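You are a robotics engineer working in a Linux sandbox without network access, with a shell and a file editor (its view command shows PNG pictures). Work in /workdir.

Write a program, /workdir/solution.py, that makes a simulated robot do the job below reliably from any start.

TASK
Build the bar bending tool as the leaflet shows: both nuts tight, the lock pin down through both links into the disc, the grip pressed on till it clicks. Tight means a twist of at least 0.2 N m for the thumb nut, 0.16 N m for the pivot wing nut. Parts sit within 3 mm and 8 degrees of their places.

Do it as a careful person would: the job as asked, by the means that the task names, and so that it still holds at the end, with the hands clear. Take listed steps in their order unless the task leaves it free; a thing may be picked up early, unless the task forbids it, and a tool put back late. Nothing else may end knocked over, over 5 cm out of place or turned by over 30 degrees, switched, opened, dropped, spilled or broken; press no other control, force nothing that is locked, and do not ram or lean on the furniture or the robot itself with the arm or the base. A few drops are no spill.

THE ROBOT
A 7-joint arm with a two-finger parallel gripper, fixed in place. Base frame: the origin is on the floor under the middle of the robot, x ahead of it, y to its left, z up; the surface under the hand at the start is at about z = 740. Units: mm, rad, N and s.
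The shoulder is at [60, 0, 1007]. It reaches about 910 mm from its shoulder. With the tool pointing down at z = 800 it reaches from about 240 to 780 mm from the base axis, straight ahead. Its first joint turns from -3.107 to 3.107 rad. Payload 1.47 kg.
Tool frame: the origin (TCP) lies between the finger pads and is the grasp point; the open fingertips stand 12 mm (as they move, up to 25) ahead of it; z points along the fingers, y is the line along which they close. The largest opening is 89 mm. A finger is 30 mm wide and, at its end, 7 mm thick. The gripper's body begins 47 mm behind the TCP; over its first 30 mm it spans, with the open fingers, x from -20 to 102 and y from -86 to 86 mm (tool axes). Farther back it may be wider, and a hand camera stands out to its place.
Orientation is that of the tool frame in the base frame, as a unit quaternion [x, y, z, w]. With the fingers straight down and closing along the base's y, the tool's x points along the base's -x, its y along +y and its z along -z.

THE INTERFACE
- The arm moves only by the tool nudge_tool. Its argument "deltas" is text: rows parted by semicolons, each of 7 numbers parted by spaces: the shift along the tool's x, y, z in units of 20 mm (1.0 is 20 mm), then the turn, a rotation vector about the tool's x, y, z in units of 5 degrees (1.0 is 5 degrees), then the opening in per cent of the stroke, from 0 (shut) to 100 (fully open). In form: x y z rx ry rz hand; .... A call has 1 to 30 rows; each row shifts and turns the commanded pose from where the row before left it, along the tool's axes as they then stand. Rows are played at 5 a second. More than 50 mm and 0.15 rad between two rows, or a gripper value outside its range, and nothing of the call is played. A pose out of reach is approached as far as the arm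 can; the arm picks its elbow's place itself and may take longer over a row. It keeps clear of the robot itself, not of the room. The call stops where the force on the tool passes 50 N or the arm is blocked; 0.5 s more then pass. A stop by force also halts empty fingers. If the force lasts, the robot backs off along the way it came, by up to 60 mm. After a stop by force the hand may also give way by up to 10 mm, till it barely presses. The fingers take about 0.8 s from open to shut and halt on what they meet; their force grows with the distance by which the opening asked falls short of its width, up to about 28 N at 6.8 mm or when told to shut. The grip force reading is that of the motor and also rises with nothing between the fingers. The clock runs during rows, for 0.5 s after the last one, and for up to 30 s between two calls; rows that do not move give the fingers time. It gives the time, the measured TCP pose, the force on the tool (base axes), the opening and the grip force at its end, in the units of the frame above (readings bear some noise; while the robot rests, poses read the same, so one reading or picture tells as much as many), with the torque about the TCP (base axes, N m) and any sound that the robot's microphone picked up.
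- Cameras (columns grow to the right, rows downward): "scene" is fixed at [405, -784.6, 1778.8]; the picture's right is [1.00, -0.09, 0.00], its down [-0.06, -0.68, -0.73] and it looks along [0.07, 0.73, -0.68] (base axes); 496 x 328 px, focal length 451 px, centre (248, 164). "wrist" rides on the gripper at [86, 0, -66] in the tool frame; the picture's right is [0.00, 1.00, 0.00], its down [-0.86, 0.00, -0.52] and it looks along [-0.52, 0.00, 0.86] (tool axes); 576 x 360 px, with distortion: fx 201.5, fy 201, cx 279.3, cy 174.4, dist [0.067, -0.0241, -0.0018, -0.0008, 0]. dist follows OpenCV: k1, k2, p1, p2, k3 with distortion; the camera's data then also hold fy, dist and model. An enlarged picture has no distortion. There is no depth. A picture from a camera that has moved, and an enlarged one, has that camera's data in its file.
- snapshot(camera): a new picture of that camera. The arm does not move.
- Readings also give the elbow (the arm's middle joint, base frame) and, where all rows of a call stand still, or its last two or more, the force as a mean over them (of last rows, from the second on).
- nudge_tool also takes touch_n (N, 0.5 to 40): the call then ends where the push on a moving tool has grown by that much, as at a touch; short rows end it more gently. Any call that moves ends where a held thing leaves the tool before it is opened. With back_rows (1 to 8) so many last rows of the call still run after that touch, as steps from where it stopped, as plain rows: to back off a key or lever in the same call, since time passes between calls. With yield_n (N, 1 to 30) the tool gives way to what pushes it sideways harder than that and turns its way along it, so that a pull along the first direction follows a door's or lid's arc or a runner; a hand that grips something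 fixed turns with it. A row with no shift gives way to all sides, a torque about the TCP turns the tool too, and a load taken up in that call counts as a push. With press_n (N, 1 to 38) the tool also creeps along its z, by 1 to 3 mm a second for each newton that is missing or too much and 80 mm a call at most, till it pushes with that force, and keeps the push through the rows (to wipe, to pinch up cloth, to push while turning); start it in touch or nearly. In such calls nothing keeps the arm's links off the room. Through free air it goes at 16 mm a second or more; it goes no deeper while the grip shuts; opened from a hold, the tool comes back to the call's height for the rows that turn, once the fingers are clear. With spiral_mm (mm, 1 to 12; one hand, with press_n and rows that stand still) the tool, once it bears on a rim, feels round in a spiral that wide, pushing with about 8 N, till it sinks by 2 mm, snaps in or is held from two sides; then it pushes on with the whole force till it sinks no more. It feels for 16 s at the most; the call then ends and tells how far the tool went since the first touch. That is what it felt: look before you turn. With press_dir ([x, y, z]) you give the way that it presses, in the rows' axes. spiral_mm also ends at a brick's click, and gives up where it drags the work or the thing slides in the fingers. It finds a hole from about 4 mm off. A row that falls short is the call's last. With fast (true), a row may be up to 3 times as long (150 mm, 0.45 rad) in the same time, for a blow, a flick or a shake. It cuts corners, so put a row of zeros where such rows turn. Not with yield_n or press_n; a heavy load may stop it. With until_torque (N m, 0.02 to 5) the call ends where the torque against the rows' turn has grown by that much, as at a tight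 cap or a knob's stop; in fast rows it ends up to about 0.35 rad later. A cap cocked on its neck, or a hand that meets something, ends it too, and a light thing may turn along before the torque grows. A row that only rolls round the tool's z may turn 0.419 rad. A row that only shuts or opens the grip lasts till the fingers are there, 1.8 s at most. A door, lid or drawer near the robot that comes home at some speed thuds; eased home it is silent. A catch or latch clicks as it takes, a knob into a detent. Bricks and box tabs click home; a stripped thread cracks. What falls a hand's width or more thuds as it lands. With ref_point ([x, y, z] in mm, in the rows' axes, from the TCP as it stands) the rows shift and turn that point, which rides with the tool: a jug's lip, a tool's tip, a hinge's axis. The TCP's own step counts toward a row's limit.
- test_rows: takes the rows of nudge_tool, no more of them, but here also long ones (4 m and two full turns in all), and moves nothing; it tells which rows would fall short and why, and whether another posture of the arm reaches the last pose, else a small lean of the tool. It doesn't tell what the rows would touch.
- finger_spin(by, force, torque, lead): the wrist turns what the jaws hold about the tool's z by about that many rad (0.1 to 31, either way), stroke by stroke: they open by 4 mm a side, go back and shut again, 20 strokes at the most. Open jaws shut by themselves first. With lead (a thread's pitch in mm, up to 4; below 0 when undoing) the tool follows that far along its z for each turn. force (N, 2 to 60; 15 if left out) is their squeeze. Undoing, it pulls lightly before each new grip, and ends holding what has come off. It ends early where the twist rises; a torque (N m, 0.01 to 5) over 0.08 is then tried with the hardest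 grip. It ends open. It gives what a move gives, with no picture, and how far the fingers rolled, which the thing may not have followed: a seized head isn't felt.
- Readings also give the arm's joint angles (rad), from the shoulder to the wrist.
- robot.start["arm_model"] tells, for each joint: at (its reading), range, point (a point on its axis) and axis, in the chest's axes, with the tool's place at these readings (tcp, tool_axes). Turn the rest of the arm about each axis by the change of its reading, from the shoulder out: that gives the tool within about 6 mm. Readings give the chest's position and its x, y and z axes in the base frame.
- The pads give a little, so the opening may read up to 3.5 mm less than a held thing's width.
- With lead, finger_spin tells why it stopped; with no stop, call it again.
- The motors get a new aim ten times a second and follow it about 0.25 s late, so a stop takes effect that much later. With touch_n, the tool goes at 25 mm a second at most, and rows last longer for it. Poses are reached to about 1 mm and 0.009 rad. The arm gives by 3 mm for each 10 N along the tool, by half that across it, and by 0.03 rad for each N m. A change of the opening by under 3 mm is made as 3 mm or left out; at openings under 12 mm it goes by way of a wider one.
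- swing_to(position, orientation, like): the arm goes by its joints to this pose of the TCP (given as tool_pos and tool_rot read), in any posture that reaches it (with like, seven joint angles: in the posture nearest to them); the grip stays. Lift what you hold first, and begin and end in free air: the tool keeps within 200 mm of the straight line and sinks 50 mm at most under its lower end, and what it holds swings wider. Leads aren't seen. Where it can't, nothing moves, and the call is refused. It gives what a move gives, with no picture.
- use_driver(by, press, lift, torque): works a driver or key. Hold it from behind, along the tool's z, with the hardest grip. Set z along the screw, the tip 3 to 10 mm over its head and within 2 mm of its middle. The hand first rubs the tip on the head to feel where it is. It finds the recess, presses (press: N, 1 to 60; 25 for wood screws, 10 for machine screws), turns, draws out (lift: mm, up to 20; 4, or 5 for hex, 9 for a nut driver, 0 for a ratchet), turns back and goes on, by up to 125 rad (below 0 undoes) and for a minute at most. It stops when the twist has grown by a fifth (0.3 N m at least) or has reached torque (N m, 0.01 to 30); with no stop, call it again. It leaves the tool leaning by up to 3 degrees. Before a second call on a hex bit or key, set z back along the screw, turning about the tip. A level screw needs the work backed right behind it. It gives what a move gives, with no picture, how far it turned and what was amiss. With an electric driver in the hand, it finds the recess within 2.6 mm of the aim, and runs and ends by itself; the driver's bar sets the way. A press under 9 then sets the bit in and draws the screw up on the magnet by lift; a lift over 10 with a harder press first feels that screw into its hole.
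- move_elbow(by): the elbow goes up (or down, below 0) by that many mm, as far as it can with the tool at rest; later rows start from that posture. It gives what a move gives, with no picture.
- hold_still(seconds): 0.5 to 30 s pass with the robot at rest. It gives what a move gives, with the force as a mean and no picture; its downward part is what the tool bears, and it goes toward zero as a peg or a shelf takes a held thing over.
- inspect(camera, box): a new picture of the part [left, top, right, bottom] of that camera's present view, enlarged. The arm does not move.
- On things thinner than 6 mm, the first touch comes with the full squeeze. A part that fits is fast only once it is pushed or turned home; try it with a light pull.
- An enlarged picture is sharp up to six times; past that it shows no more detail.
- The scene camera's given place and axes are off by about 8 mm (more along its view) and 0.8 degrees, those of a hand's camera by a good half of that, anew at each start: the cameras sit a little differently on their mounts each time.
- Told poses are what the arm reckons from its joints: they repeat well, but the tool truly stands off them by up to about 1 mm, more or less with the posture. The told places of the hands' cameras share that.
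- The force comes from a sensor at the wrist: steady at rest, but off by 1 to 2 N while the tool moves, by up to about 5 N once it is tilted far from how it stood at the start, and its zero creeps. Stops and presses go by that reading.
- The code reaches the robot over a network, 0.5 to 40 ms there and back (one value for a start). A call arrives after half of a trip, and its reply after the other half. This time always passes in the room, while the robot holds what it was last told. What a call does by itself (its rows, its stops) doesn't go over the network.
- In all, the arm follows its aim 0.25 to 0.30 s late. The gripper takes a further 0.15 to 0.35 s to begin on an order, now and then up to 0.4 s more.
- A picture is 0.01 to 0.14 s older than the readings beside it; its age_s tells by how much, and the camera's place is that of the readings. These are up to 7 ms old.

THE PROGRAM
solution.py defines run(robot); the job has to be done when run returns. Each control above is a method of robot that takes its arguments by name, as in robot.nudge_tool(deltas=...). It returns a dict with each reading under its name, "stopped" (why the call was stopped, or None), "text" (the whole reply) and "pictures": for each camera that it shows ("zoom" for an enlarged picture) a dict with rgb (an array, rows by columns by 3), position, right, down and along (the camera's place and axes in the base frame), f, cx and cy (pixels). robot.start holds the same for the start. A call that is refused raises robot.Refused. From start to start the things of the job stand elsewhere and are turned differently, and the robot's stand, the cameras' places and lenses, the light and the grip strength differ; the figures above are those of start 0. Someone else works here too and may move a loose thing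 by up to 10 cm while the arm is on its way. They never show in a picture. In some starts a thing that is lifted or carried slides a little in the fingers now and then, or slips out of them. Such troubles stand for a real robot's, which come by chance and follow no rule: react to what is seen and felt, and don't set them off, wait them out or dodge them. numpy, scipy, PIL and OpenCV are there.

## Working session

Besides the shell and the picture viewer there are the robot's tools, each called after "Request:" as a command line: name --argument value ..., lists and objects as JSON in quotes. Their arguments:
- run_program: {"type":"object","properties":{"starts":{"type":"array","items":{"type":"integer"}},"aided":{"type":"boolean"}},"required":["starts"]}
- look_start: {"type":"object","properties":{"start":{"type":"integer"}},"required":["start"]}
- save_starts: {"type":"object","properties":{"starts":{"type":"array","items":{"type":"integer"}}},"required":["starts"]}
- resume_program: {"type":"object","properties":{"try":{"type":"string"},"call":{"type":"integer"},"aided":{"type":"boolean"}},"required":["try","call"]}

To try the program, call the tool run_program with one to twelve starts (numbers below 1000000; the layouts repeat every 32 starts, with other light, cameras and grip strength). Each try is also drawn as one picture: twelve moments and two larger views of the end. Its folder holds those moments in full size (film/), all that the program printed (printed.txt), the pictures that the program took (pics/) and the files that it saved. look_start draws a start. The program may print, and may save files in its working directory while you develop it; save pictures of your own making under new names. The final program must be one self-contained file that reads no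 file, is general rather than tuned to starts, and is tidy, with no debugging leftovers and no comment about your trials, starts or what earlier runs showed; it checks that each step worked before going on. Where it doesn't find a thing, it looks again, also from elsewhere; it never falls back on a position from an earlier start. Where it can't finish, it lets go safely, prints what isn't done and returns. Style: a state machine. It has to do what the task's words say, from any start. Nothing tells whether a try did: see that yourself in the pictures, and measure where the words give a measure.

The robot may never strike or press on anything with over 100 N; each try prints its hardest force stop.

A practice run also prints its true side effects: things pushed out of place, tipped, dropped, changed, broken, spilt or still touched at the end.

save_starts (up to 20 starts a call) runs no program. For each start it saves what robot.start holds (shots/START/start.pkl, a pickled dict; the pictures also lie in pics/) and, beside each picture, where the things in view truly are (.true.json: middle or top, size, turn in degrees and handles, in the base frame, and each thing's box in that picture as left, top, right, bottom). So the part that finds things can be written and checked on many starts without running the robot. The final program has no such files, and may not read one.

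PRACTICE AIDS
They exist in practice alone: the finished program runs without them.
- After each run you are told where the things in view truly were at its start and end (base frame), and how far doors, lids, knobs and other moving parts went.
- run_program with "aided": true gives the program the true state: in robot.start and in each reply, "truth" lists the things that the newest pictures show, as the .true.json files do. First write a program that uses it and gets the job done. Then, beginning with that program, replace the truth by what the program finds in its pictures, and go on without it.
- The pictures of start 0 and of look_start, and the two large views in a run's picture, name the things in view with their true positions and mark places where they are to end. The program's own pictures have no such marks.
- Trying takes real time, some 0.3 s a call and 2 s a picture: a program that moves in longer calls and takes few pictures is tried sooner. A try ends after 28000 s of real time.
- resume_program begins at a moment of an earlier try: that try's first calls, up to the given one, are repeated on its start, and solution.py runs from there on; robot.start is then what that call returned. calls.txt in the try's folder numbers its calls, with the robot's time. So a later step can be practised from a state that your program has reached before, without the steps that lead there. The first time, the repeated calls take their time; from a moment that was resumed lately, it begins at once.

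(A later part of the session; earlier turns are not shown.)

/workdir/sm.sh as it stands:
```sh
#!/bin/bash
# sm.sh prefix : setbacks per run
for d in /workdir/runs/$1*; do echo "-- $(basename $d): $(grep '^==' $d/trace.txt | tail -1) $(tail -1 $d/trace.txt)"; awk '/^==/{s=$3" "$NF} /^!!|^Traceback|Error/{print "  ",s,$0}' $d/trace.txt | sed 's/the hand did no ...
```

```bash
cd /workdir && cat src/p5_arm.py src/p6_bench.py
```

```text
# ---------------------------------------------------------------- clearance and paths

class Setback(Exception):
    """A step did not go as meant."""


class Room:
    """What stands in the way of the hand and of what it holds."""

    def __init__(self, things):
        self.things = list(things)
        self.middles = np.reshape([thing.middle for thing in self.things], (-1, 3))
        self.radii = np.array([thing.shape.radius for thing in self.things])
        self.bodies = [Bodies([thing]) for thing in self.things]
        self.skeletons = [thing.skeleton for thing in self.things]
        self.tall = Bodies([thing for thing in self.things if thing.shape in (LEAFLET, WALL)])

    def gap(self, mover, enough=25.0):
        """The mover's distance from the nearest thing, counted up to 'enough'."""
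        body, points, gap = Bodies([mover]), mover.skeleton, enough
        for k in np.flatnonzero(body.distance(self.middles) < self.radii + enough):
            skeleton = self.skeletons[k]
            near = ((points > skeleton.min(0) - gap) & (points < skeleton.max(0) + gap)).all(1)
            if near.any() or skeleton[:, 2].max() > points[:, 2].min() - gap:
                gap = min(self.bodies[k].distance(points[near]).min(initial=gap), body.distance(skeleton).min())
            if gap < 0:
                break
        return gap

    def hand_gap(self, pose, width, enough=25.0):
        _, wrist, forearm = posture(pose)
        if self.tall.distance(wrist - np.outer((0, 80, 160, 240), forearm)).min() < 80:
            return -1.0
        hand = Thing("hand", hand_shape(round(width)), pose)
        return min(self.gap(hand, enough), self.tall.distance(hand.skeleton).min() - 4)

    def passable(self, poses, width, held=None, margin=10.0):
        return all(self.hand_gap(pose, width, margin) >= margin
                   and (held is None or self.gap(held.at(pose @ held.pose), margin) >= margin) for pose in poses)

    def route(self, start, end, width, held=None):
        """Tool poses from start to end: up, across as low and straight as is clear, and down."""
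        def waypoint(pose, rise, pull):
            twist, tilt = twist_and_tilt(pose)
            spare = np.clip(norm((pose[:3, 3] - SHOULDER)[:2]) - 430, -pull, pull)
            rise = max(min(start[2, 3], end[2, 3]) + rise - pose[2, 3], 0)
            point = pose[:3, 3] + rise * Z - spare * level(azimuth(pose[:3, 3]))
            return [raised(pose, rise)] + [tool_pose(point, np.clip(twist, -2.1, 2.1), tilt * (1 - pull / 300))] * (pull > 0)

        detours = sorted(product((0, 20, 40, 70, 110, 180, 280), (0, 120, 300), (0, 120, 300)), key=lambda d: 3 * d[0] + d[1] + d[2])
        for margin, (rise, pull_start, pull_end) in product((10.0, 1.5), detours):
            corners = waypoint(start, rise, pull_start) + waypoint(end, rise, pull_end)[::-1]
            across = np.array([pose for a, b in zip(corners, corners[1:]) for pose in glide(a, b, 10 + margin)])
            if posture(across)[0][3:].all() and self.passable([*across[::-4], corners[0], *across], width, held, margin):
                corners = [start, *corners, end]
                return [pose for a, b in zip(corners, corners[1:]) if not np.allclose(a, b) for pose in (*glide(a, b), b)]
        raise Setback("there is no clear way for the hand")


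def glide(start, end, stride=32.0):
    """Poses along a straight line, the wrist turning the way that its range allows."""
    (twist0, tilt0), (twist1, tilt1) = twist_and_tilt(start), twist_and_tilt(end)
    way, spin = end[:3, 3] - start[:3, 3], twist1 - twist0 + wrap(azimuth(end[:3, 3]) - azimuth(start[:3, 3]))
    count = int(max(norm(way) / stride, (abs(spin) + norm(tilt1 - tilt0)) / 0.13)) + 1
    upright = turn((twist0 + azimuth(start[:3, 3])) * Z) @ FLIP
    return [shift(start[:3, 3] + share * way) @ turn(tilt0 + share * (tilt1 - tilt0)) @ turn(share * spin * Z) @ upright
            for share in np.arange(1, count + 1) / count]


def line(start, end, stride, swing=0.1):
    """Poses along a straight line, turning the short way."""
    way, rotvec = end[:3, 3] - start[:3, 3], rotvec_of(inverse(start) @ end)
    count = int(max(norm(way) / stride, norm(rotvec) / swing)) + 1
    return [shift(share * way) @ start @ turn(share * rotvec) for share in np.arange(1, count + 1) / count]


# ---------------------------------------------------------------- the arm and its camera

class Arm:
    """Keeps track of the commanded pose, as the robot takes only steps from it."""

    def __init__(self, robot):
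        self.robot = robot
        self.lens = robot.start["pictures"]["wrist"]
        self.correction, self.clicked = np.eye(4), False
        self.note(robot.start)
        self.aim, self.opening = self.pose, self.width

    def note(self, reply):
        self.reply = reply
        self.pose = shift(reply["tool_pos"]) @ turn(Rotation.from_quat(reply["tool_rot"]).as_rotvec())
        self.force, self.torque = np.array(reply["contact_force"]), np.array(reply["ft_torque"])
        self.width, self.last_joint = reply["width"], reply["joint angles"][6]
        self.give = self.pose[:3, :3] @ (self.force @ self.pose[:3, :3] * (0.15, 0.15, 0.3))
        self.clicked |= "click" in reply["text"]

    def play(self, poses, **options):
        """Runs through the poses; gives the reason if the robot stopped on the way."""
        for first in range(0, len(poses), 30):
            path, rows = [self.aim, *poses[first:first + 30]], []
            for last, pose in zip(path, path[1:]):
                step = inverse(last) @ pose
                row = *step[:3, 3] / 20, *rotvec_of(step) / (5 * DEG), np.clip(100 * self.opening / FULL_OPENING, 0, 100)
                rows.append(" ".join(f"{number:.5f}" for number in row))
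            self.note(self.robot.nudge_tool(deltas="; ".join(rows), **options))
            self.aim = path[-1]
            stopped = self.reply["stopped"] or "out of reach" * ("out of reach" in self.reply["text"])
            if stopped:
                passed = [pose for a, b in zip(path, path[1:]) for pose in line(a, b, 0.3, 0.005)]
                self.aim = min(passed, key=lambda pose: norm(((pose - self.pose) * (50, 50, 50, 1)).ravel()))
            self.reckon()
            if stopped:
                return stopped.split(";")[0]
        return None

    def reckon(self):
        """Draws the aim toward the measured pose: a little within the arm's play, and wholly beyond it."""
        slip, skew = (self.pose - self.aim)[:3, 3] - self.give, rotvec_of(inverse(self.aim) @ self.pose)
        self.aim = shift(slip * np.where(abs(slip) > 1.7, 1, 0.2)) @ self.aim @ turn(skew * np.where(abs(skew) > 0.02, 1, 0.2))

    def move(self, pose, stride=20.0, rest=0, **options):
        return self.play(line(self.aim, pose, stride) + [pose] * rest, **options)

    def roll(self, angle, swing, sink=0.0, **options):
        shares = np.linspace(0, 1, int(abs(angle) / swing) + 2)[1:]
        return self.play([self.aim @ shift(share * sink * Z) @ turn(share * angle * Z) for share in shares], **options)

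    def press(self, force, rows=4, **options):
        """Pushes straight down with that force."""
        self.play([self.aim] * rows, press_n=force, press_dir=list(-self.aim[2, :3]), **options)
        self.aim = shift(-self.give) @ self.pose

    def lower(self, pose, touch, slow_at=()):
        """Sinks to the pose or to a touch of that force; slowly at the end and round the given heights."""
        height, poses = self.aim[2, 3] - pose[2, 3], []
        while height > 0:
            careful = height < 6 or any(-3 < pose[2, 3] + height - z < 6 for z in slow_at)
            height = max(height - (1.2 if careful else 3.5), 0)
            poses.append(raised(pose, height))
        return self.play(poses, touch_n=touch)

    def wait(self, rows=2):
        self.play([self.aim] * rows)

    def set_opening(self, width):
        self.opening = width
        self.wait(1)

    def rise(self, height):
        """Goes straight up; gives the reason if something holds the hand back."""
        return self.move(raised(self.aim, height), 10, rest=1)

    def travel(self, pose, room, held=None):
        stopped = self.play(room.route(self.aim, pose, max(self.width, self.opening), held))
        if not stopped and abs(np.sin(self.reply["joint angles"][1]) * np.sin(self.reply["joint angles"][2])) > 0.35:
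            self.note(self.robot.move_elbow(by=150))
            self.aim = self.pose
            stopped = self.move(pose, rest=1)
        if stopped or norm(self.pose[:3, 3] - pose[:3, 3]) > 5:
            raise Setback(f"the hand did not get to its place ({stopped or 'out of reach'})")

    def picture(self, box=None):
        rows, columns = self.lens["rgb"].shape[:2]
        reply = self.robot.inspect(camera="wrist", box=box or [0, 0, columns, rows])
        fingers = Thing("fingers", hand_shape(round(self.width), False), self.pose)
        return View(reply["pictures"]["zoom"], self.correction, [fingers])

    def look_at(self, points, margin=8.0):
        """A picture enlarged on the points, with that many mm round them."""
        local = apply(inverse(self.pose @ CAMERA_MOUNT @ self.correction), np.reshape(points, (-1, 3)))
        flat = np.concatenate([local[:, :2] - margin, local[:, :2] + margin]) / np.tile(np.maximum(local[:, 2:], 20), (2, 1))
        square = np.minimum((flat ** 2).sum(1, keepdims=True), 2)
        bent = flat * (1 + self.lens["dist"][0] * square + self.lens["dist"][1] * square ** 2)
        full = np.array(self.lens["rgb"].shape[1::-1])
        pixels = np.clip(bent * self.lens["f"] + (self.lens["cx"], self.lens["cy"]), 0, full)
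        size = full * max((np.ptp(pixels, axis=0) / full).max(), 1 / 6)
        corner = np.clip((pixels.min(0) + pixels.max(0) - size) / 2, 0, full - size)
        return self.picture([int(number) for number in (*corner, *corner + size)])

    def go_and_see(self, point, room, distance, slant=np.zeros(3)):
        """Brings the camera over the point, as nearly along Z + slant as reach and room allow; False if they do not."""
        outward, options, self.opening = level(azimuth(point)), [], 0
        twist_now = twist_and_tilt(self.aim)[0]
        for twist, lean, sight in product(np.arange(-120, 121, 30) * DEG, (0, 0.25, 0.5), (0.1, 0.25, 0.45)):
            pose = tool_pose(point, twist, lean * np.cross(outward, Z))
            back = pose[:3, :3] @ (np.sin(sight), 0, -np.cos(sight))
            pose[:3, 3] += distance * back - pose[:3, :3] @ CAMERA_MOUNT[:3, 3]
            options.append((norm(back - unit(Z + slant)) + 0.08 * abs(twist - twist_now) + 1.2 * abs(sight - max(0.25, min(norm(slant), 0.45))), pose))
        for _, pose in sorted(options, key=lambda option: option[0]):
            if pose[2, 3] > TABLE_Z + 110 and posture(pose)[0] and room.hand_gap(pose, self.opening) >= 20:
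                self.travel(pose, room)
                return True
        return False


# ---------------------------------------------------------------- what is known of the bench

BORNE_OUT = 0.42
SURVEY_SPOTS = ((-360, 90), (-360, -90), (-360, -260), (-120, -260), (-120, -90),
                (130, -90), (130, -260), (380, -260), (380, -90), (380, 90))
CALIBRATION_POSES = (((0, 0, 220), 0), ((-40, 45, 150), 0), ((-40, -45, 150), 0), ((0, 0, 160), 2.1), ((0, 0, 160), -2.1))


class Bench:
    """The things on the bench top, as the hand's camera last saw them."""

    def __init__(self, arm):
        self.arm = arm
        self.base = self.rack = self.leaflet = None
        self.loose, self.strange, self.places = [], [], []
        self.built, self.lever = 0, 0.0

    @property
    def assembly(self):
        return [self.base] + [Thing(step.kind.name, step.kind.shape, self.seat(step)) for step in STEPS[:self.built]]

    @property
    def things(self):
        wall = self.leaflet and Thing("wall", WALL, self.leaflet.pose)
        return [thing for thing in (*self.assembly, self.rack, self.leaflet, wall, *self.loose) if thing]

    def seat(self, step):
        return self.base.pose @ turn(step.on_lever * self.lever * Z) @ shift(step.seat)

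    def room(self, without=None):
        return Room(thing for thing in self.things + self.strange if thing is not without)

    def neighbours(self, thing):
        return [other for other in self.things if other is not thing and other.shape is not WALL
                and norm(other.middle - thing.middle) < other.shape.radius + thing.shape.radius + 40]

    def free_spots(self, without=None):
        """A few roomy places within easy reach, each midway between two where parts have lain."""
        spots = np.array([(a + b) / 2 for a, b in combinations(self.places, 2)])
        clearance = Bodies(self.room(without).things).distance(spots + 5 * Z)
        chosen = []
        for spot in spots[np.argsort(abs(norm((spots - SHOULDER)[:, :2]) - 520) / 6 - np.minimum(clearance, 110))]:
            if len(chosen) < 4 and all(norm(spot - other) > 60 for other in chosen):
                chosen.append(spot)
        return chosen

    def locate(self, name, shape, pattern, height, near, reach):
        """Finds a large thing in the camera's whole view."""
        view = self.arm.picture()
        starts = [Thing(name, shape, pose @ shift(along, 0, 0)) for along, pose in
                  product(range(-60, 61, 15), find_pattern(view, near, reach, TABLE_Z + height, pattern))]
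        thing, support = max((refine([view], start, on_the_level(10, start), reaches=(8, 5, 3, 2)) for start in starts),
                             key=lambda fit: fit[1], default=(None, 0))
        dbg('locate', name, len(starts) // 9, support)
        if support < 0.5:
            raise Setback(f"the {name} was not found")
        return thing

    def find_fixtures(self, near):
        arm = self.arm
        arm.travel(tool_pose(near + 310 * Z, 0, 0.5 * np.cross(level(azimuth(near)), Z)), self.room())
        self.leaflet = self.locate("leaflet", LEAFLET, leaflet_pattern, 0, near, 400)
        self.rack = self.locate("rack", RACK, rack_pattern, 14, near, 550)

    def find_base(self, near):
        self.arm.go_and_see(near, self.room(), 340)
        self.base = self.locate("base", BASE, base_pattern, 16, near, 150)

    def calibrate(self):
        """Finds how the camera truly sits on the hand, from several views of the base."""
        arm, base, views = self.arm, self.base, []
        pivot = base.pose[:3, 3]
        for offset, twist in CALIBRATION_POSES:
            arm.travel(tool_pose(pivot + apply(turn(azimuth(pivot) * Z), offset), twist), self.room())
            views.append(arm.look_at(pivot + [85 * Z, *(75 * level(angle) + 24 * Z for angle in range(7))]))

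        def unpack(numbers):
            return shift(numbers[:3]) @ turn(numbers[3:6]), shift(*numbers[6:8], 0) @ base.pose @ turn(numbers[8] * Z)

        def poses_for(numbers):
            correction, pose = unpack(numbers)
            return [view.pose @ inverse(view.pose @ correction) @ pose for view in views]

        numbers, support = adjust(views, base, poses_for, (5, 5, 6, 0.01, 0.01, 0.01, 8, 8, 0.08),
                                  reaches=(6, 4, 2, 1, 0.5, 0.25, 0.25))
        dbg('calibrate', support, numbers[:3], numbers[3:6] / DEG)
        if support < 0.5:
            raise Setback("the views of the base do not agree")
        correction, base.pose = unpack(numbers)
        arm.correction = arm.correction @ correction

    def refit(self, views, near, held=()):
        """Brings the base and its lever up to date round a point; gives how well the views bear them out."""
        base, support = refine(views, self.base, (2, 2, 0, 0, 0, 0.005), [*held, *self.assembly[1:]], axes=shift(near))
        dbg('base', support, (base.pose - self.base.pose)[:2, 3], rotvec_of(inverse(self.base.pose) @ base.pose)[2] / DEG)
        if support < BORNE_OUT:
            return support
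        self.base = base
        parts = self.assembly
        guides = [part for part in parts if part.shape in (LINK.shape, HANDLE.shape) and Bodies([part]).distance(near[None]) < 50]
        for guide in guides[-1:]:
            others, pivot = [*held, *(part for part in parts if part is not guide)], base.pose[:3, 3]
            fits = []
            for swing in sorted(np.arange(-40, 41, 4) * DEG, key=abs):
                start = guide.at(about(pivot, swing * Z) @ guide.pose)
                fits.append(refine(views, start, (0.2, 0.2, 0, 0, 0, 0.05), others, (3, 2, 1, 0.5, 0.25), base.pose))
                if fits[-1][1] > 0.5:
                    break
            seen, fit = max(fits, key=lambda fit: fit[1])
            dbg('lever', len(fits), fit, heading((inverse(base.pose) @ seen.pose)[:, 0]) / DEG)
            if fit > 0.3:
                self.lever = heading((inverse(base.pose) @ seen.pose)[:, 0])
        return support

    def parts_of(self, kind):
        return [part for part in self.loose if part.name == kind.name]

    def doubtful(self):
        """The parts that were seen least surely, those of which there are too many first."""
        wanted = [step.kind.name for step in STEPS[self.built:]]
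        return sorted(self.loose, key=lambda part: part.score - (len(self.parts_of(part)) > wanted.count(part.name)))[:4]

    def survey(self, slant=np.zeros(3), until=lambda: False):
        for x, y in SURVEY_SPOTS:
            if not until():
                self.visit(apply(self.leaflet.pose, (x, y, 0)), 340, slant)
        for thing in self.strange[:8]:
            if thing in self.strange and not until():
                self.visit(thing.middle, 300, slant)

    def visit(self, point, distance, slant=np.zeros(3)):
        if self.arm.go_and_see(point, self.room(), distance, slant):
            self.scan(point)

    def examine(self, part):
        """Takes a second look at a part, from another side; gives what it proves to be, or None."""
        first = part.views[0]
        side = level(heading(part.pose[:, 2]) if abs(part.pose[2, 2]) < 0.5 else azimuth(part.middle))
        self.arm.go_and_see(part.middle, self.room(), 250, -0.6 * side * np.sign(side @ (first.eye - part.middle)))
        second, others = self.arm.look_at(part.skeleton, 15), self.neighbours(part)
        self.loose.remove(part)
        part = likeliest(part.rivals, [first, second], others)
        dbg('second', refine([second], part, on_the_level(0.5, part), others, (0.6, 0.35))[1])
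        if min(part.score, refine([second], part, on_the_level(0.5, part), others, (0.6, 0.35))[1]) < 0.36:
            return None
        self.loose.append(part)
        return part

    def scan(self, point):
        """Brings what is known of the surroundings of a point up to date."""
        view = self.arm.look_at(point, 0.42 * norm((self.arm.pose @ CAMERA_MOUNT)[:3, 3] - point))
        covered = silhouette(view, [*view.blinds, self.leaflet], 8).astype(np.uint8)

        def share_in_sight(thing):
            pixels = view.pixels(thing.skeleton)
            return (view.holds(pixels, 5) & (sample(covered, pixels) == 0)).mean()

        self.strange = [thing for thing in self.strange if share_in_sight(thing) < 1]
        if share_in_sight(self.rack) > 0.6:
            self.rack, support = refine([view], self.rack, on_the_level(5, self.rack), self.neighbours(self.rack), (5, 3, 1.5, 0.8))
            dbg('rack', support)
        for part in [part for part in self.loose if share_in_sight(part) > 0.9]:
            seen, support = refine([view], part, on_the_level(2, part), self.neighbours(part), (2, 1))
            dbg('  still', part.name, support, norm(seen.middle - part.middle))
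            if support < 0.25 or norm(seen.middle - part.middle) > 3:
                self.loose.remove(part)
        for hole in RACK.prisms[1:]:
            pin = Thing(STOP_PIN.name, STOP_PIN.shape, self.rack.pose @ hole.place @ shift(-hole.half * Z))
            if share_in_sight(pin) == 1 and all(norm(part.middle - pin.middle) > 15 for part in self.loose):
                pin, score = refine([view], pin, on_the_level(1, pin), self.neighbours(pin), (1.5, 0.8))
                dbg('  pin', hole.place[0, 3], score)
                if score > 0.4:
                    pin = likeliest([(1.0, pin)], [self.arm.look_at(pin.skeleton, 15)], self.neighbours(pin))
                    self.loose += [pin] * int(pin.score > 0.45)
        kinds = {step.kind for step in STEPS[self.built:]}
        for blob in find_blobs(view, self.things):
            x, y, _ = apply(inverse(self.leaflet.pose), blob.middle)
            if not (-540 < x < 560 and -380 < y < 190) or blob.share_under(self.loose) > 0.5:
                continue
            mark = Thing("unknown thing", Shape(block("black", *blob.size[::-1], 0, 30)),
                         shift(*blob.middle[:2], TABLE_Z) @ turn(blob.heading * Z))
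            part = blob.whole and identify(blob, self.arm.look_at(blob.ground, 22), kinds, self.neighbours(mark))
            if part and part.score > 0.36:
                self.loose.append(part)
                self.places.append(np.r_[part.middle[:2], TABLE_Z])
            else:
                self.strange.append(mark)
        bodies = Bodies(self.loose)
        self.strange = [thing for thing in self.strange if bodies.distance(thing.middle[None])[0] > 15]
```

```bash
cd /workdir && cat src/p7_plan.py; cat dev/tail.py dev/off.py dev/ed.py dev/show.py dev/x2.py
```

```text
# ---------------------------------------------------------------- choosing a grasp

HOVER = 45.0
SPARE_TO_TAKE, SPARE_TO_LET_GO = 10.0, 6.0


@dataclass
class Plan:
    """The part as it lies and as it is to be put down, and the tool's pose in the part's frame."""
    part: Thing
    goal: np.ndarray
    grasp: np.ndarray
    width: float
    cost: float


def alike_poses(kind, pose):
    spins = [UPRIGHT] if kind.folds else [turn(angle * DEG * Z) for angle in range(0, 360, 15)]
    return np.array([pose @ twin @ spin for twin in kind.twins for spin in spins])


def resting_poses(kind, rest, spot):
    folds = 1 if abs(rest[2, 2]) < 0.99 else kind.folds or 12
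    return [shift(spot) @ turn(angle * DEG * Z) @ rest for angle in range(0, 360 // folds, 30)]


@lru_cache(maxsize=None)
def grasps(kind, centred):
    """Tool poses in the part's frame, each with its width and cost; 'centred' keeps those along the part's axis."""
    found = []
    for hold, pitch, aside in product(kind.holds, range(0, 360, 15), (0, -6, 6, -11, 11)):
        if centred and (pitch or aside or hold.cost):
            continue
        fingers = apply(turn(pitch * DEG * hold.across), X if hold.across[2] else -Z)
        middle = frame(hold.points.mean(0), hold.across, fingers) @ shift(aside, 0, 0)
        x, _, z = apply(inverse(middle), hold.points).T
        extent = np.ptp(hold.points[:, 1 if hold.across[2] else 2])
        for tip in np.arange(-extent / 2, max(extent, 14), np.clip(extent / 8, 0.75, 2.5)):
            touching = (abs(x) < 14) & (z < tip - 1.5) & (z > tip - 36)
            if touching.any() and np.ptp(hold.points[touching, 1 if hold.across[2] else 2]) >= max(3, 0.3 * extent):
                cost = hold.cost + (x[touching].mean() / 10) ** 2 + abs(aside) / 20 + 4 * max(0.8 - touching.mean(), 0)
                cost += 0.02 * abs(tip - z.max() - 3)
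                found.append((middle @ shift(0, 0, tip - fingertip(hold.width)), hold.width, cost))
    return found


def strain(tools, width):
    """How awkward tool poses are; infinite where the arm cannot take them or hover over them."""
    tilt = np.arccos(np.clip(-tools[:, 2, 2], -1, 1))
    outward = (tools[:, :3, 0] * unit((tools[:, :3, 3] - SHOULDER) * (1, 1, 0))).sum(1)
    lowest = tools[:, 2, 3] + fingertip(width) * tools[:, 2, 2] - 15 * abs(tools[:, 2, 0])
    usable = (tilt < 62 * DEG) & (abs(tools[:, 2, 1]) < 0.11) & (lowest > TABLE_Z + 0.5)
    if usable.any():
        usable[usable] = posture(np.array([tools[usable], raised(tools[usable], HOVER + 15)]))[0].all(0)
    return np.where(usable, 4 * tilt + 0.25 * (1 - outward) ** 2, np.inf)


def roomiest(tools, strains, room, width, limit):
    """The cost and index of the best tool pose, counting its clearance as well."""
    best = limit, None
    for k in np.argsort(strains):
        if strains[k] >= best[0]:
            break
        gap = room.hand_gap(raised(tools[k], 4), width, 10)
        cost = strains[k] + 10 / max(gap, 0.1) - 1
        if gap > 1.5 and cost < best[0] and room.hand_gap(tools[k], width, 1) > 0.3:
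            best = cost, k
    return best


def plan_transfer(part, goals, room, centred=False, limit=14.0):
    """The easiest way to take the part and put it down in one of the goal poses, or None."""
    kind, options, plan = KINDS[part.name], [], None
    starts, ends = alike_poses(kind, part.pose), np.concatenate([alike_poses(kind, goal) for goal in goals])
    for grasp, width, cost in grasps(kind, centred):
        taking = strain(starts @ grasp, width)
        if taking.min() < np.inf:
            putting = strain(ends @ grasp, width)
            options.append((cost + taking.min() + putting.min(), cost, grasp, width, taking, putting))
    itself = Room([part.at(UPRIGHT)])
    for least, cost, grasp, width, taking, putting in sorted(options, key=lambda option: option[0]):
        if least >= limit - 0.3:
            break
        if itself.gap(Thing("hand", hand_shape(round(width + SPARE_TO_TAKE)), grasp), 4) < 3:
            continue
        first, start = roomiest(starts @ grasp, taking, room, width + SPARE_TO_TAKE, limit - cost - putting.min())
        if start is not None:
            second, end = roomiest(ends @ grasp, putting, room, width + SPARE_TO_LET_GO, limit - cost - first)
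            if end is not None:
                limit = cost + first + second
                plan = Plan(part.at(starts[start]), ends[end], grasp, width, limit)
    return plan


def plan_detour(part, seat, room, spots, centred):
    """A transfer to a free spot from where the part can be taken to its seat; failing that, one that turns it over."""
    kind = KINDS[part.name]
    if not plan_transfer(part, [part.pose], room, limit=20):
        return None
    for rest, spot in product(kind.rests, spots):
        stages = resting_poses(kind, rest, spot)
        if rest is kind.rests[0]:
            onward = [plan_transfer(part.at(stage), [seat], room, centred) for stage in stages]
            costs = np.array([plan.cost if plan else np.inf for plan in onward])
            stages = [stage for stage, cost in zip(stages, costs) if cost < costs.min() + 1]
        plan = stages and plan_transfer(part, stages, room)
        if plan:
            return plan
    return None


def plan_rake(part, room):
    """Tool poses between which the shut fingers draw a part that cannot be grasped toward the robot, or None."""
    hand, itself, options = Thing("hand", hand_shape(0), UPRIGHT), Room([part]), []
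    for lean, veer, aside in product((0.45, 0.7, 0.95), (0, -0.45, 0.45), (0, -0.5, 0.5)):
        away = level(azimuth(part.middle) + veer)
        across = np.cross(away, Z)
        start = tool_pose(part.middle + aside * part.shape.radius * across, veer, lean * across)
        start = raised(start, TABLE_Z + 2.5 - hand.at(start).skeleton[:, 2].min())
        if itself.gap(hand.at(start)) > 0:
            continue
        while itself.gap(hand.at(start)) < 4:
            start = shift(2 * away) @ start
        pulls = [shift(-length * away) for length in range(0, 81, 10)]
        if posture(np.array([start, raised(start, HOVER)]))[0].all():
            free = list(takewhile(lambda pull: room.passable([pull @ start], 0, part.at(inverse(start) @ part.pose), 2), pulls))
            options += [(len(free) - lean - abs(veer) - abs(aside), start, free[-1] @ start)] if len(free) > 2 else []
    return max(options, key=lambda option: option[0])[1:] if options else None




# ---- development harness
import os as _os, pickle as _pk, time as _time, traceback as _tb
class _Rec:
    def __init__(s,robot):
        s.r=robot; s.start=robot.start; s.Refused=robot.Refused; s.log=[]; s.n=0; s.f=open('trace.txt','w'); s.t=0
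    def __getattr__(s,name):
        def call(**k):
            try: r=getattr(s.r,name)(**k)
            except s.Refused as e:
                s.log.append((name,k,str(e))); s.f.write(f'   REFUSED {name} {e}\n'); raise
            c=dict(r); c['pictures']={}
            for cam,p in (r.get('pictures') or {}).items():
                s.n+=1; c['pictures'][cam]={**p,'rgb':f'{s.n:03d}_{cam}.png'}
            s.log.append((name,k,c))
            if 'tool_pos' in r:
                s.t=r['time_s']
                extra=[l for l in r['text'].split('\n') if l.split(':')[0] not in ('time_s','tool_pos','tool_rot','contact_force','ft_torque','width','finger_force','joint angles','elbow','chest position','chest axes') and not l.startswith('joints allow')]
                o={a:(round(b,2) if isinstance(b,float) else b) for a,b in k.items() if a not in('deltas','press_dir')}
                s.f.write(f"   {len(s.log)+s.first} t{r['time_s']} {name[:6]} n{k.get('deltas','').count(';')+1} {o or ''} p{r['tool_pos']} F{r['contact_force']} T{r['ft_torque']} w{r['width']}/{r['finger_force']} j7 {r['joint angles'][6]} {' | '.join(l for l in extra if not l.startswith('mean force'))}\n".replace(": the force on the tool changed by as much as was asked"," TOUCH").replace("; the commanded pose now lies on the row's line, as far along as the tool got","").replace(', ',',').replace("'",''))
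            else: s.f.write(f'   {len(s.log)+s.first} pic {s.n}\n')
            s.f.flush()
            return r
        return call
_run=run
_rec=None
_SH={**{k:v.shape for k,v in KINDS.items()},'base':BASE,'rack':RACK,'leaflet':LEAFLET,'wall':WALL,**{'K'+k:v for k,v in KINDS.items()},**{f'S{i}':s for i,s in enumerate(STEPS)}}
def _plain(o):
    for k,v in _SH.items():
        if o is v: return ('ref',k)
    if isinstance(o,Thing): return ('thing',o.name,_plain(o.shape),o.pose,o.score)
    if isinstance(o,Shape): return ('shape',o.prisms[0].half) if len(o.prisms)==1 else ('ref','grip')
    if isinstance(o,Plan): return ('plan',{k:_plain(v) for k,v in vars(o).items()})
    if isinstance(o,list): return ('list',[_plain(x) for x in o])
    if isinstance(o,(int,float,np.ndarray,np.floating,str,dict,type(None))): return ('val',o)
    return None
def _unplain(p):
    if p[0]=='ref': return _SH[p[1]]
    if p[0]=='thing': return Thing(p[1],_unplain(p[2]),p[3],p[4])
    if p[0]=='shape': return Shape(block('black',2*p[1][0],2*p[1][1],0,30))
    if p[0]=='plan': return Plan(**{k:_unplain(v) for k,v in p[1].items()})
    if p[0]=='list': return [_unplain(x) for x in p[1] if x]
    return p[1]
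def dbg(*a,hook=None):
    with np.printoptions(precision=2,suppress=True,linewidth=200):
        _rec.f.write(' '.join(f'{x:.2f}' if isinstance(x,(float,np.floating)) else str(x) for x in a)+(f' @{len(_rec.log)+_rec.first}' if hook else '')+'\n'); _rec.f.flush()
    if hook:
        job=hook[0]
        _rec.states[len(_rec.log)+_rec.first]=[{k:_plain(v) for k,v in vars(o).items()} for o in (job,job.arm,job.bench)]+[hook[1].name]
        if job.bench.built>=_STOP or _os.path.exists('/workdir/STOP'): raise KeyboardInterrupt
def run(robot):
    global _rec
    _rec=_Rec(robot); _rec.states={}; _rec.first=0; t=_time.time(); c=_time.process_time()
    try:
        if 'wrist' not in (robot.start.get('pictures') or {}):
            _rec.first=_FROM[1]
            saved=_pk.load(open(f'/workdir/runs/{_FROM[0]}/states.pkl','rb'))[_FROM[1]]
            _rec.start={**saved[1]['reply'][1],'pictures':{'wrist':saved[1]['lens'][1]}}
            job=Job(_rec)
            for o,d in zip((job,job.arm,job.bench),saved):
                for k,v in d.items():
                    if v: setattr(o,k,_unplain(v))
            job.run(State[saved[3]])
        else: _run(_rec)
    except KeyboardInterrupt: pass
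    except Exception:
        dbg(_tb.format_exc()); print(_tb.format_exc()[-200:])
    finally:
        _pk.dump((_rec.start,_rec.log),open('log.pkl','wb')); _pk.dump(_rec.states,open('states.pkl','wb'))
        dbg('real',_time.time()-t,'cpu',_time.process_time()-c,'pics',_rec.n)
"""offline helpers"""
import pickle, glob, sys, json, numpy as np, cv2, time
sys.path.insert(0,'/workdir/dev')
from util import sheet
for f in sorted(glob.glob('/workdir/src/p*.py')): exec(compile(open(f).read(),f,'exec'),globals())
np.set_printoptions(precision=2,suppress=True,linewidth=200)
def dbg(*a): print(*[f'{x:.2f}' if isinstance(x,(float,np.floating)) else x for x in a])
def loadrun(run):
    d=glob.glob(f'/workdir/runs/{run}')[0]
    start,log=pickle.load(open(d+'/log.pkl','rb'))
    pics=[None]; last=start
    files=sorted([f for f in glob.glob(d+'/pics/*.png') if not f.split('/')[-1].startswith('000_')],key=lambda f:int(f.split('/')[-1].split('_')[0]))
    files=files[len(files)-sum(len(r['pictures']) for _,_,r in log if not isinstance(r,str)):]
    for i,(name,k,r) in enumerate(log):
        if isinstance(r,str): continue
        if 'tool_pos' in r: last=r
        for cam,p in r['pictures'].items():
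            p=dict(p); p['file']=files[len(pics)-1]; p['last']=last; p['call']=i+1; p['truth']=r.get('truth'); p['camera']=k.get('camera')
            pics.append(p)
    return start,log,pics
def rgb(p): return cv2.imread(p['file'])[...,::-1].copy()
def toolpose(r): return shift(r['tool_pos'])@turn(Rotation.from_quat(r['tool_rot']).as_rotvec())
def view(p,corr=np.eye(4)):
    r=p['last']
    v=View({**p,'rgb':rgb(p)},corr,[Thing('fingers',hand_shape(round(r['width']),False),toolpose(r))]); v.tool=toolpose(r)
    return v
def overlay(v,things,others=(),up=1,im=None,col=(0,255,0)):
    im=cv2.resize(v.rgb,None,fx=up,fy=up,interpolation=cv2.INTER_CUBIC) if im is None else im
    for t in things:
        tr=Trace(v,t,[o for o in others if o is not t])
        for u in tr.pixels(t.pose)*up:
            x,y=int(u[0]),int(u[1])
            if 0<=x<im.shape[1] and 0<=y<im.shape[0]: im[y,x]=col
    return im
PAL={'red':(255,0,0),'brass':(255,200,0),'green':(0,200,0),'blue':(0,80,255),'black':(0,0,0),'steel':(255,255,255)}
def paint(v):
    m=colour_masks(v); im=v.rgb.copy()
    for k,c in PAL.items(): im[m[k]]=c
    return im
def loadworld(run):
    things,corr=pickle.load(open(f'/workdir/runs/{run}/world.pkl','rb'))
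    shapes={**{k:v.shape for k,v in KINDS.items()},'base':BASE,'rack':RACK,'leaflet':LEAFLET,'wall':WALL}
    return [Thing(n,shapes[n],p,s) for n,p,s in things],corr
def loadstate(run,call):
    src=open('/workdir/dev/tail.py').read(); g=globals(); exec(src[src.index('_SH='):src.index('def dbg')],g)
    st=pickle.load(open(f'/workdir/runs/{run}/states.pkl','rb')); saved=st[max(k for k in st if k<=call)]
    job=Job.__new__(Job); job.arm=Arm.__new__(Arm); job.bench=Bench(job.arm)
    for o,d in zip((job,job.arm,job.bench),saved):
        for k,v in d.items():
            if v: setattr(o,k,g['_unplain'](v))
    return job
def sub(f,a,b,n=1):
    s=open('/workdir/src/'+f).read(); assert a in s,(f,a); open('/workdir/src/'+f,'w').write(s.replace(a,b) if n==0 else s.replace(a,b,n))
def cut(f,a,b,new):
    s=open('/workdir/src/'+f).read(); i=s.index(a); j=s.index(b,i) if b else len(s); open('/workdir/src/'+f,'w').write(s[:i]+new+s[j:])
"""show.py run n n n ... -> tmp/a.png"""
exec(open('/workdir/dev/off.py').read())
start,log,pics=loadrun(sys.argv[1])
ims=[]
for n in sys.argv[2:]:
    im=rgb(pics[int(n)]); im=cv2.resize(im,(576,360),interpolation=cv2.INTER_AREA); cv2.putText(im,n,(4,16),0,.6,(255,255,0),2); ims.append(im)
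while len(ims)%2 and len(ims)>1: ims.append(0*ims[0])
out=np.vstack([np.hstack(ims[i:i+2]) for i in range(0,len(ims),2)])
cv2.imwrite('/workdir/tmp/a.png',out[...,::-1])
STEPS=STEPS[8:]+STEPS[:8]
```

```bash
cd /workdir && cat src/p8_job.py
```

```text
# ---------------------------------------------------------------- the job

SETBACKS_PER_STEP = 7


class State(Enum):
    SET_UP = auto()
    CHOOSE = auto()
    SEARCH = auto()
    RAKE = auto()
    TAKE = auto()
    PUT_ASIDE = auto()
    ALIGN = auto()
    INSERT = auto()
    THREAD = auto()
    TIGHTEN = auto()
    PRESS = auto()
    CHECK = auto()
    RECOVER = auto()
    FINISH = auto()
    END = auto()


class Job:
    """One method for each state; it does that state's work and gives the next state."""

    def __init__(self, robot):
        self.robot = robot
        self.arm = Arm(robot)
        self.bench = Bench(self.arm)
        self.part = self.plan = self.held = self.twin = self.last_seen = None
        self.ready, self.setbacks, self.detours = False, 0, 0

    def run(self, state=State.SET_UP):
        while state is not State.END:
            dbg('==', state.name, self.bench.built, self.step.kind.name if self.bench.built < len(STEPS) else '', hook=(self, state))
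            try:
                state = getattr(self, state.name.lower())()
            except (Setback, self.robot.Refused) as trouble:
                dbg('!!', state.name, trouble)
                self.setbacks += 1
                if state is State.FINISH:
                    state = State.END
                else:
                    state = State.RECOVER if self.setbacks <= SETBACKS_PER_STEP else State.FINISH

    # ------------------------------------------------------------ states

    def set_up(self):
        arm, bench = self.arm, self.bench
        arm.opening = 0
        arm.move(raised(arm.aim, max(TABLE_Z + 310 - arm.aim[2, 3], 0)))
        near = find_pattern(View(self.robot.start["pictures"]["scene"]), (400, 0), 700, TABLE_Z + 16, base_pattern)[0][:3, 3]
        bench.find_fixtures(near)
        bench.find_base(near)
        bench.calibrate()
        bench.find_fixtures(near)
        self.ready = True
        bench.survey()
        return State.CHOOSE

    def choose(self):
        """Picks a part for the next step, makes sure of it and plans how to move it."""
        bench, step = self.bench, self.step
        seat, centred = bench.seat(step), step.torque > 0
        parts = bench.parts_of(step.kind)
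        if not parts:
            return State.SEARCH

        def promise(part):
            plan = plan_transfer(part, [seat], bench.room(part), centred)
            return 60 * min(part.score, 0.6) - (plan.cost if plan else 15)

        part = max(parts, key=promise) if parts[1:] else parts[0]
        self.last_seen = part.middle
        self.part = part = bench.examine(part)
        if not part or part.name != step.kind.name:
            raise Setback(f"a second look does not show the {step.kind.name}")
        room = bench.room(part)
        self.plan = plan_transfer(part, [seat], room, centred)
        self.twin = self.plan and inverse(seat) @ self.plan.goal
        if not self.plan:
            self.detours += 1
            if self.detours > 5:
                raise Setback(f"the {part.name} cannot be grasped as its seat needs")
            self.plan = plan_detour(part, seat, room, bench.free_spots(part), centred)
        dbg('plan', self.twin is not None, *([self.plan.cost, self.plan.grasp[:3, 3], self.plan.grasp[:3, 2]] if self.plan else []))
        return State.TAKE if self.plan else State.RAKE

    def search(self):
        """Looks where the part last was, then at doubtful things, then over the whole bench."""
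        bench, kind = self.bench, self.step.kind
        slant = 0.35 * level(2.4 * self.setbacks) * (self.setbacks > 1)
        if self.last_seen is not None:
            bench.visit(self.last_seen, 380, slant)
            bench.strange.sort(key=lambda thing: norm(thing.middle - self.last_seen))
        for thing in bench.strange[:3] + bench.doubtful():
            if not bench.parts_of(kind):
                bench.loose = [part for part in bench.loose if part is not thing]
                bench.visit(thing.middle, 280, slant)
        bench.survey(slant, until=lambda: bench.parts_of(kind))
        if not bench.parts_of(kind):
            raise Setback(f"no {kind.name} was found")
        return State.CHOOSE

    def rake(self):
        arm, bench, room = self.arm, self.bench, self.bench.room(self.part)
        way = plan_rake(self.part, room)
        if not way:
            raise Setback(f"the hand cannot get at the {self.part.name}")
        arm.travel(raised(way[0], HOVER), bench.room())
        self.look_before_taking(self.part)
        stopped = arm.lower(way[0], 5) or arm.move(way[1], 4, touch_n=20)
        arm.rise(HOVER)
        if stopped:
            raise Setback(f"the {self.part.name} does not slide freely")
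        return State.SEARCH

    def take(self):
        arm, bench, plan = self.arm, self.bench, self.plan
        arm.opening = plan.width + SPARE_TO_TAKE
        arm.travel(raised(plan.part.pose @ plan.grasp, HOVER), bench.room(self.part))
        part = self.look_before_taking(plan.part)
        tool = part.pose @ plan.grasp
        arm.lower(tool, 5)
        if arm.pose[2, 3] > tool[2, 3] + 2.5:
            raise Setback(f"the fingers met something beside the {part.name}")
        arm.set_opening(0)
        if not -7 < arm.width - plan.width < 2:
            raise Setback(f"the fingers did not close on the {part.name}")
        self.held = part.at(inverse(arm.pose) @ part.pose)
        arm.rise(HOVER)
        self.see_held()
        return State.PUT_ASIDE if self.twin is None else State.ALIGN

    def put_aside(self):
        arm, goal = self.arm, self.plan.goal
        arm.travel(raised(goal @ inverse(self.held.pose), HOVER), self.bench.room(), self.held)
        self.see_held()
        arm.lower(raised(goal @ inverse(self.held.pose), -2), 4)
        self.last_seen = self.held.at(goal).middle
        self.let_go()
        return State.SEARCH

    def align(self):
        """Brings the part just over its seat and measures both in the same pictures."""
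        arm, bench, step, room = self.arm, self.bench, self.step, self.bench.room()
        arm.travel(raised(self.seated_tool, max(step.entries[0] + 14, HOVER)), room, self.held)
        arm.move(raised(self.seated_tool, step.entries[0] + 10), 10, rest=1)
        view, middle = self.see_held(), self.held.at(bench.seat(step) @ self.twin).middle
        if bench.refit([view, arm.look_at(middle, 70)], middle, [self.held.at(arm.pose @ self.held.pose)]) < BORNE_OUT:
            raise Setback("the base is not as it was")
        if not posture(self.seated_tool)[0] or room.hand_gap(self.seated_tool, arm.width + 3) < -1:
            raise Setback(f"the {step.kind.name} has slid too far in the fingers")
        arm.move(raised(self.seated_tool, step.entries[0] + 3), 10)
        return State.THREAD if step.torque else State.INSERT

    def insert(self):
        """Lowers the part home; a part that has hold of the lever also swings it straight."""
        arm, bench, step = self.arm, self.bench, self.step
        arm.clicked = False
        self.feel_down(step.pause)
        if step.steers and abs(bench.lever) > 0.6 * DEG:
            bench.lever = 0.0
            arm.move(raised(self.seated_tool, step.pause), 1.0, touch_n=20)
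        if step.kind is LOCK_PIN:
            self.feel_down(0)
        self.let_go()
        return State.PRESS if step.kind is GRIP else State.CHECK

    def thread(self):
        """Sets the nut lightly on the start of its thread."""
        arm, step, tool = self.arm, self.step, self.seated_tool
        arm.move(raised(tool, 3), 0.4, touch_n=3)
        dbg('touch', (arm.pose - tool)[:3, 3])
        arm.press(4)
        if arm.pose[2, 3] - tool[2, 3] > step.entries[0] - 2:
            arm.press(6, spiral_mm=3)
        dbg('thread', (arm.pose - tool)[:3, 3])
        if arm.pose[2, 3] - tool[2, 3] > step.entries[0] - 1 or not self.holding:
            raise Setback(f"the {step.kind.name} did not find its stud")
        return State.TIGHTEN

    def tighten(self):
        """Runs the nut down stroke by stroke, and draws it up till the wrist feels the twist."""
        arm, step = self.arm, self.step
        height, self.held = arm.pose[2, 3] - self.seated_tool[2, 3], None
        centred = self.bench.seat(step) @ self.twin @ self.plan.grasp
        stroke, clear = np.pi if step.kind.folds else 5.0, 2 * step.kind.shape.skeleton[:, 0].max() + 9
        arm.set_opening(clear)
        arm.move(raised(centred, height), 5)
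        for _ in range(int(75 / stroke)):
            dbg('nut', arm.aim[2, 3] - centred[2, 3])
            arm.set_opening(0)
            if arm.roll(max(2.5 - arm.last_joint, 0), 0.25, until_torque=0.14):
                for _ in range(12):
                    arm.roll(0.02, 0.1)
                    if abs(arm.torque[2]) > 1.4 * step.torque:
                        dbg('tight', arm.torque[2])
                        self.let_go()
                        return State.CHECK
            arm.set_opening(clear)
            arm.roll(-stroke, 0.4, sink=min(PITCH * stroke / (2 * np.pi), arm.aim[2, 3] - centred[2, 3] - 1.5))
        raise Setback(f"the {step.kind.name} does not get tight")

    def press(self):
        """Pushes the grip home from above with the shut fingers."""
        arm, bench = self.arm, self.bench
        grip, room = Thing(GRIP.name, GRIP.shape, bench.seat(self.step)), bench.room()
        top = apply(grip.pose, GRIP.height * Z)
        tools = np.array([tool_pose(top, twist, lean * np.cross(level(azimuth(top)), Z)) @ shift(-fingertip(0) * Z)
                          for twist, lean in product(np.arange(-150, 151, 30) * DEG, (0, 0.15, 0.3))])
        tool = tools[roomiest(tools, strain(tools, 0), room, 0, np.inf)[1] or 0]
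        arm.opening = 0
        arm.travel(raised(tool, self.step.pause + 15), Room([*room.things, grip.at(raised(grip.pose, self.step.pause))]))
        arm.lower(tool, 6)
        for force in (20, 30, 38, 38):
            if not arm.clicked:
                arm.press(force, rows=12)
                dbg('press', force, arm.clicked, (arm.pose - tool)[:3, 3])
        arm.rise(HOVER)
        if not arm.clicked:
            raise Setback("the grip did not click")
        return State.CHECK

    def check(self):
        """Makes sure by a picture that the part sits in its place."""
        bench, step = self.bench, self.step
        part = Thing(step.kind.name, step.kind.shape, bench.seat(step))
        view = self.arm.look_at(part.skeleton, 10)
        spins = np.arange(0, 180, 15) * DEG if step.kind is WING_NUT else [0]
        seen, support = max((refine([view], part.at(part.pose @ turn(spin * Z)), (1, 1, 3, 0, 0, 0.1), bench.assembly) for spin in spins),
                            key=lambda fit: fit[1])
        dbg('check', support, seen.middle - part.middle, rotvec_of(inverse(part.pose) @ seen.pose)[2] / DEG)
        if support < BORNE_OUT or norm(seen.middle - part.middle) > 2.5:
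            self.last_seen = part.middle
            raise Setback(f"the {part.name} is not seen in its place")
        bench.built += 1
        self.setbacks, self.detours, self.last_seen = 0, 0, None
        return State.CHOOSE if bench.built < len(STEPS) else State.FINISH

    def recover(self):
        """Gets the hand clear and takes the step up again; a part still held is put back at every second setback."""
        arm = self.arm
        if self.held and not self.holding:
            self.last_seen, self.held = np.r_[arm.pose[:2, 3], TABLE_Z], None
        lift = np.clip(TABLE_Z + 190 - arm.aim[2, 3], 0, 75)
        if not self.held or arm.move(raised(arm.aim, lift), 5, touch_n=20):
            self.let_go(lift)
        if not self.ready:
            return State.SET_UP
        if not self.held:
            return State.CHOOSE
        if self.twin is not None and self.setbacks % 2:
            return State.ALIGN
        self.plan.goal, self.twin = self.plan.part.pose, None
        return State.PUT_ASIDE

    def finish(self):
        """Sets down whatever is held, tells what is missing and takes the hand away."""
        missing = [step.kind.name for step in STEPS[self.bench.built:]]
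        print(f"Not done: {', '.join(missing)}." if missing else "The bending tool is built.")
        if self.holding:
            self.arm.lower(raised(self.arm.aim, TABLE_Z - self.arm.aim[2, 3]), 5)
            self.let_go()
        self.arm.rise(np.clip(TABLE_Z + 220 - self.arm.aim[2, 3], 0, 120))
        return State.END

    # ------------------------------------------------------------ what the states share

    @property
    def step(self):
        return STEPS[self.bench.built]

    @property
    def holding(self):
        return self.held is not None and self.arm.width > 3

    @property
    def seated_tool(self):
        """The tool's pose when the held part is in its seat."""
        return self.bench.seat(self.step) @ self.twin @ inverse(self.held.pose)

    def look_before_taking(self, part):
        """The part's exact pose, from just over it; from now on it no longer counts as lying there."""
        others = self.bench.neighbours(self.part)
        self.bench.loose.remove(self.part)
        seen, support = refine([self.arm.look_at(part.skeleton)], part, on_the_level(2, part), others)
        dbg('hover', support, seen.middle - part.middle)
        if support < 0.35:
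            raise Setback(f"the {part.name} is not where it was")
        return seen

    def see_held(self):
        """Measures how the part now sits in the fingers; gives the picture."""
        arm = self.arm
        if not self.holding:
            raise Setback(f"the {self.held.name} slipped out of the fingers")
        part, pads = self.held.at(arm.pose @ self.held.pose), arm.pose @ shift(0, 0, fingertip(arm.width) - 10)
        if part.name == GRIP.name and arm.width < 26:
            part.shape = grip_shape(25.4, arm.width - 1.5)
        view = arm.look_at(part.skeleton, 12)

        def fitted(aside, down, pitch):
            start = part.at(raised(pads @ shift(aside * X) @ turn(pitch * Y) @ inverse(pads) @ part.pose, -down))
            return refine([view], start, (2, 1, 2, 0.01, 0.05, 0.01), axes=pads)

        seen, support = fitted(0, 0, 0)
        if support < 0.6:
            dbg('in hand first', support)
            slid = max((fitted(*slide) for slide in product((0, -4, 4), (0, 4, 8), (0, -0.12, 0.12))), key=lambda fit: fit[1])
            seen, support = slid if slid[1] > support + 0.08 else (seen, support)
        dbg('in hand', support, (seen.middle - part.middle) @ arm.pose[:3, :3], rotvec_of(inverse(arm.pose) @ seen.pose @ inverse(self.held.pose)) / DEG)
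        if support < 0.22:
            raise Setback(f"the {part.name} is not seen in the fingers")
        self.held = seen.at(inverse(arm.pose) @ seen.pose)
        return view

    def let_go(self, lift=HOVER + 15):
        self.held = None
        if self.arm.opening < self.arm.width - 1:
            self.arm.set_opening(self.arm.width + SPARE_TO_LET_GO)
        self.arm.rise(lift)

    def feel_down(self, height):
        """Lowers the held part to that height over its seat, feeling round wherever it catches."""
        arm, tool, stalls = self.arm, self.seated_tool, 0
        while stalls < 3 and self.holding:
            before = arm.pose[2, 3]
            stopped = arm.lower(raised(tool, height or -1.5), 8, [tool[2, 3] + entry for entry in self.step.entries])
            dbg('insert', bool(stopped), (arm.pose - tool)[:3, 3])
            if arm.pose[2, 3] - tool[2, 3] < height + 1.5:
                return
            if before - arm.pose[2, 3] < 1:
                stalls += 1
                arm.press(12, spiral_mm=3)
                dbg('spiral', (arm.pose - tool)[:3, 3])
        raise Setback(f"the {self.held.name} does not go home")


def run(robot):
    Job(robot).run()
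```

View /workdir/start0/pics/000_scene.png

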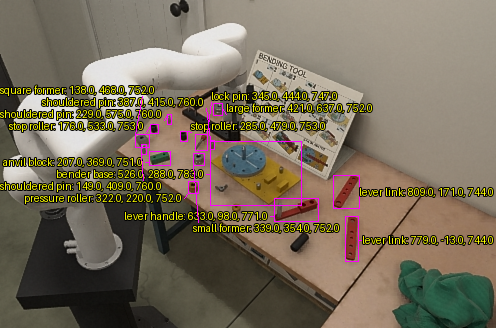

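```bash
cd /workdir && ls runs | tail -30 | tr '\n' ' '; nproc; free -g | head -2; df -h /workdir | tail -1; ./sm.sh 021 14
```

```text
009_start0 009_start11 010_start1 010_start2 011_start1 011_start10 011_start3 011_start4 011_start5 011_start6 011_start7 011_start8 011_start9 012_start3 013_start3 014_start3 015_start3 016_start3 017_start3 018_start3 019_start2 019_start3 020_start2 020_start3 021_start0 021_start1 021_start4 021_start5 021_start6 021_start8 2
               total        used        free      shared  buff/cache   available
Mem:               3           0           3           0           0           3
/dev/vda        252G  2.4G   79G   3% /
-- 021_start0: == FINISH 19 grip @844 real 1693.58 cpu 151.28 pics 339
   6 @230 !! TAKE the stop roller slipped out of the fingers
   10 @336 !! ALIGN  (the held thing left the tool)
   12 @417 !! CHOOSE a second look does not show the shouldered pin
   12 @423 !! CHOOSE a second look does not show the shouldered pin
   12 @434 !! CHOOSE a second look does not show the shouldered pin
   12 @437 !! SEARCH no shouldered pin was found
   12 @494 !! SEARCH no shouldered pin was found
   12 @554 !! SEARCH no shouldered pin was found
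   12 @614 !! CHOOSE a second look does not show the shouldered pin
   19 @823 !! RAKE the hand cannot get at the grip
   19 @826 !! RAKE the hand cannot get at the grip
   19 @829 !! RAKE the hand cannot get at the grip
   19 @832 !! RAKE the hand cannot get at the grip
   19 @835 !! RAKE the hand cannot get at the grip
-- 021_start1: == FINISH 19 grip @776 real 2275.66 cpu 81.86 pics 276
   14 @372 !! INSERT the lever handle does not go home
   18 @534 !! ALIGN  (the held thing left the tool)
   19 @578 !! PRESS the grip did not click
   19 @609 !! CHOOSE a second look does not show the grip
   19 @637 !! CHOOSE a second look does not show the grip
   19 @664 !! CHOOSE a second look does not show the grip
   19 @670 !! CHOOSE a second look does not show the grip
   19 @673 !! SEARCH no grip was found
   19 @720 !! CHOOSE a second look does not show the grip
   19 @772 !! CHOOSE a second look does not show the grip
-- 021_start4: == FINISH 0 square former @60 real 95.92 cpu 22.68 pics 34
   0 @0 !! SET_UP there is no clear way for the hand
   0 @54 !! CHOOSE there is no clear way for the hand
   0 @55 !! CHOOSE there is no clear way for the hand
   0 @56 !! CHOOSE there is no clear way for the hand
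   0 @57 !! CHOOSE there is no clear way for the hand
   0 @58 !! CHOOSE there is no clear way for the hand
   0 @59 !! CHOOSE there is no clear way for the hand
   0 @60 !! CHOOSE there is no clear way for the hand
-- 021_start5: == FINISH 14 lever handle @381 real 645.86 cpu 51.05 pics 140
   0 @0 !! SET_UP there is no clear way for the hand
   14 @342 !! SEARCH there is no clear way for the hand
   14 @375 !! SEARCH there is no clear way for the hand
   14 @376 !! SEARCH there is no clear way for the hand
   14 @377 !! SEARCH there is no clear way for the hand
   14 @378 !! SEARCH there is no clear way for the hand
   14 @379 !! SEARCH there is no clear way for the hand
   14 @380 !! SEARCH there is no clear way for the hand
   14 @381 !! SEARCH there is no clear way for the hand
-- 021_start6: == FINISH 15 lever link @398 real 678.70 cpu 60.47 pics 144
   15 @377 !! RAKE the hand cannot get at the lever link
   15 @380 !! RAKE the hand cannot get at the lever link
   15 @383 !! RAKE the hand cannot get at the lever link
   15 @386 !! RAKE the hand cannot get at the lever link
   15 @389 !! RAKE the hand cannot get at the lever link
   15 @390 !! CHOOSE the lever link cannot be grasped as its seat needs
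   15 @393 !! CHOOSE the lever link cannot be grasped as its seat needs
   15 @396 !! CHOOSE the lever link cannot be grasped as its seat needs
-- 021_start8: == FINISH 19 grip @805 real 2433.86 cpu 80.10 pics 285
   15 @390 !! INSERT the lever link does not go home
   15 @403 !! INSERT the lever link does not go home
   19 @600 !! PRESS the grip did not click
   19 @608 !! SEARCH no grip was found
   19 @651 !! SEARCH no grip was found
   19 @694 !! SEARCH no grip was found
   19 @753 !! CHOOSE a second look does not show the grip
   19 @759 !! CHOOSE a second look does not show the grip
   19 @765 !! CHOOSE a second look does not show the grip
   19 @768 !! SEARCH no grip was found
```

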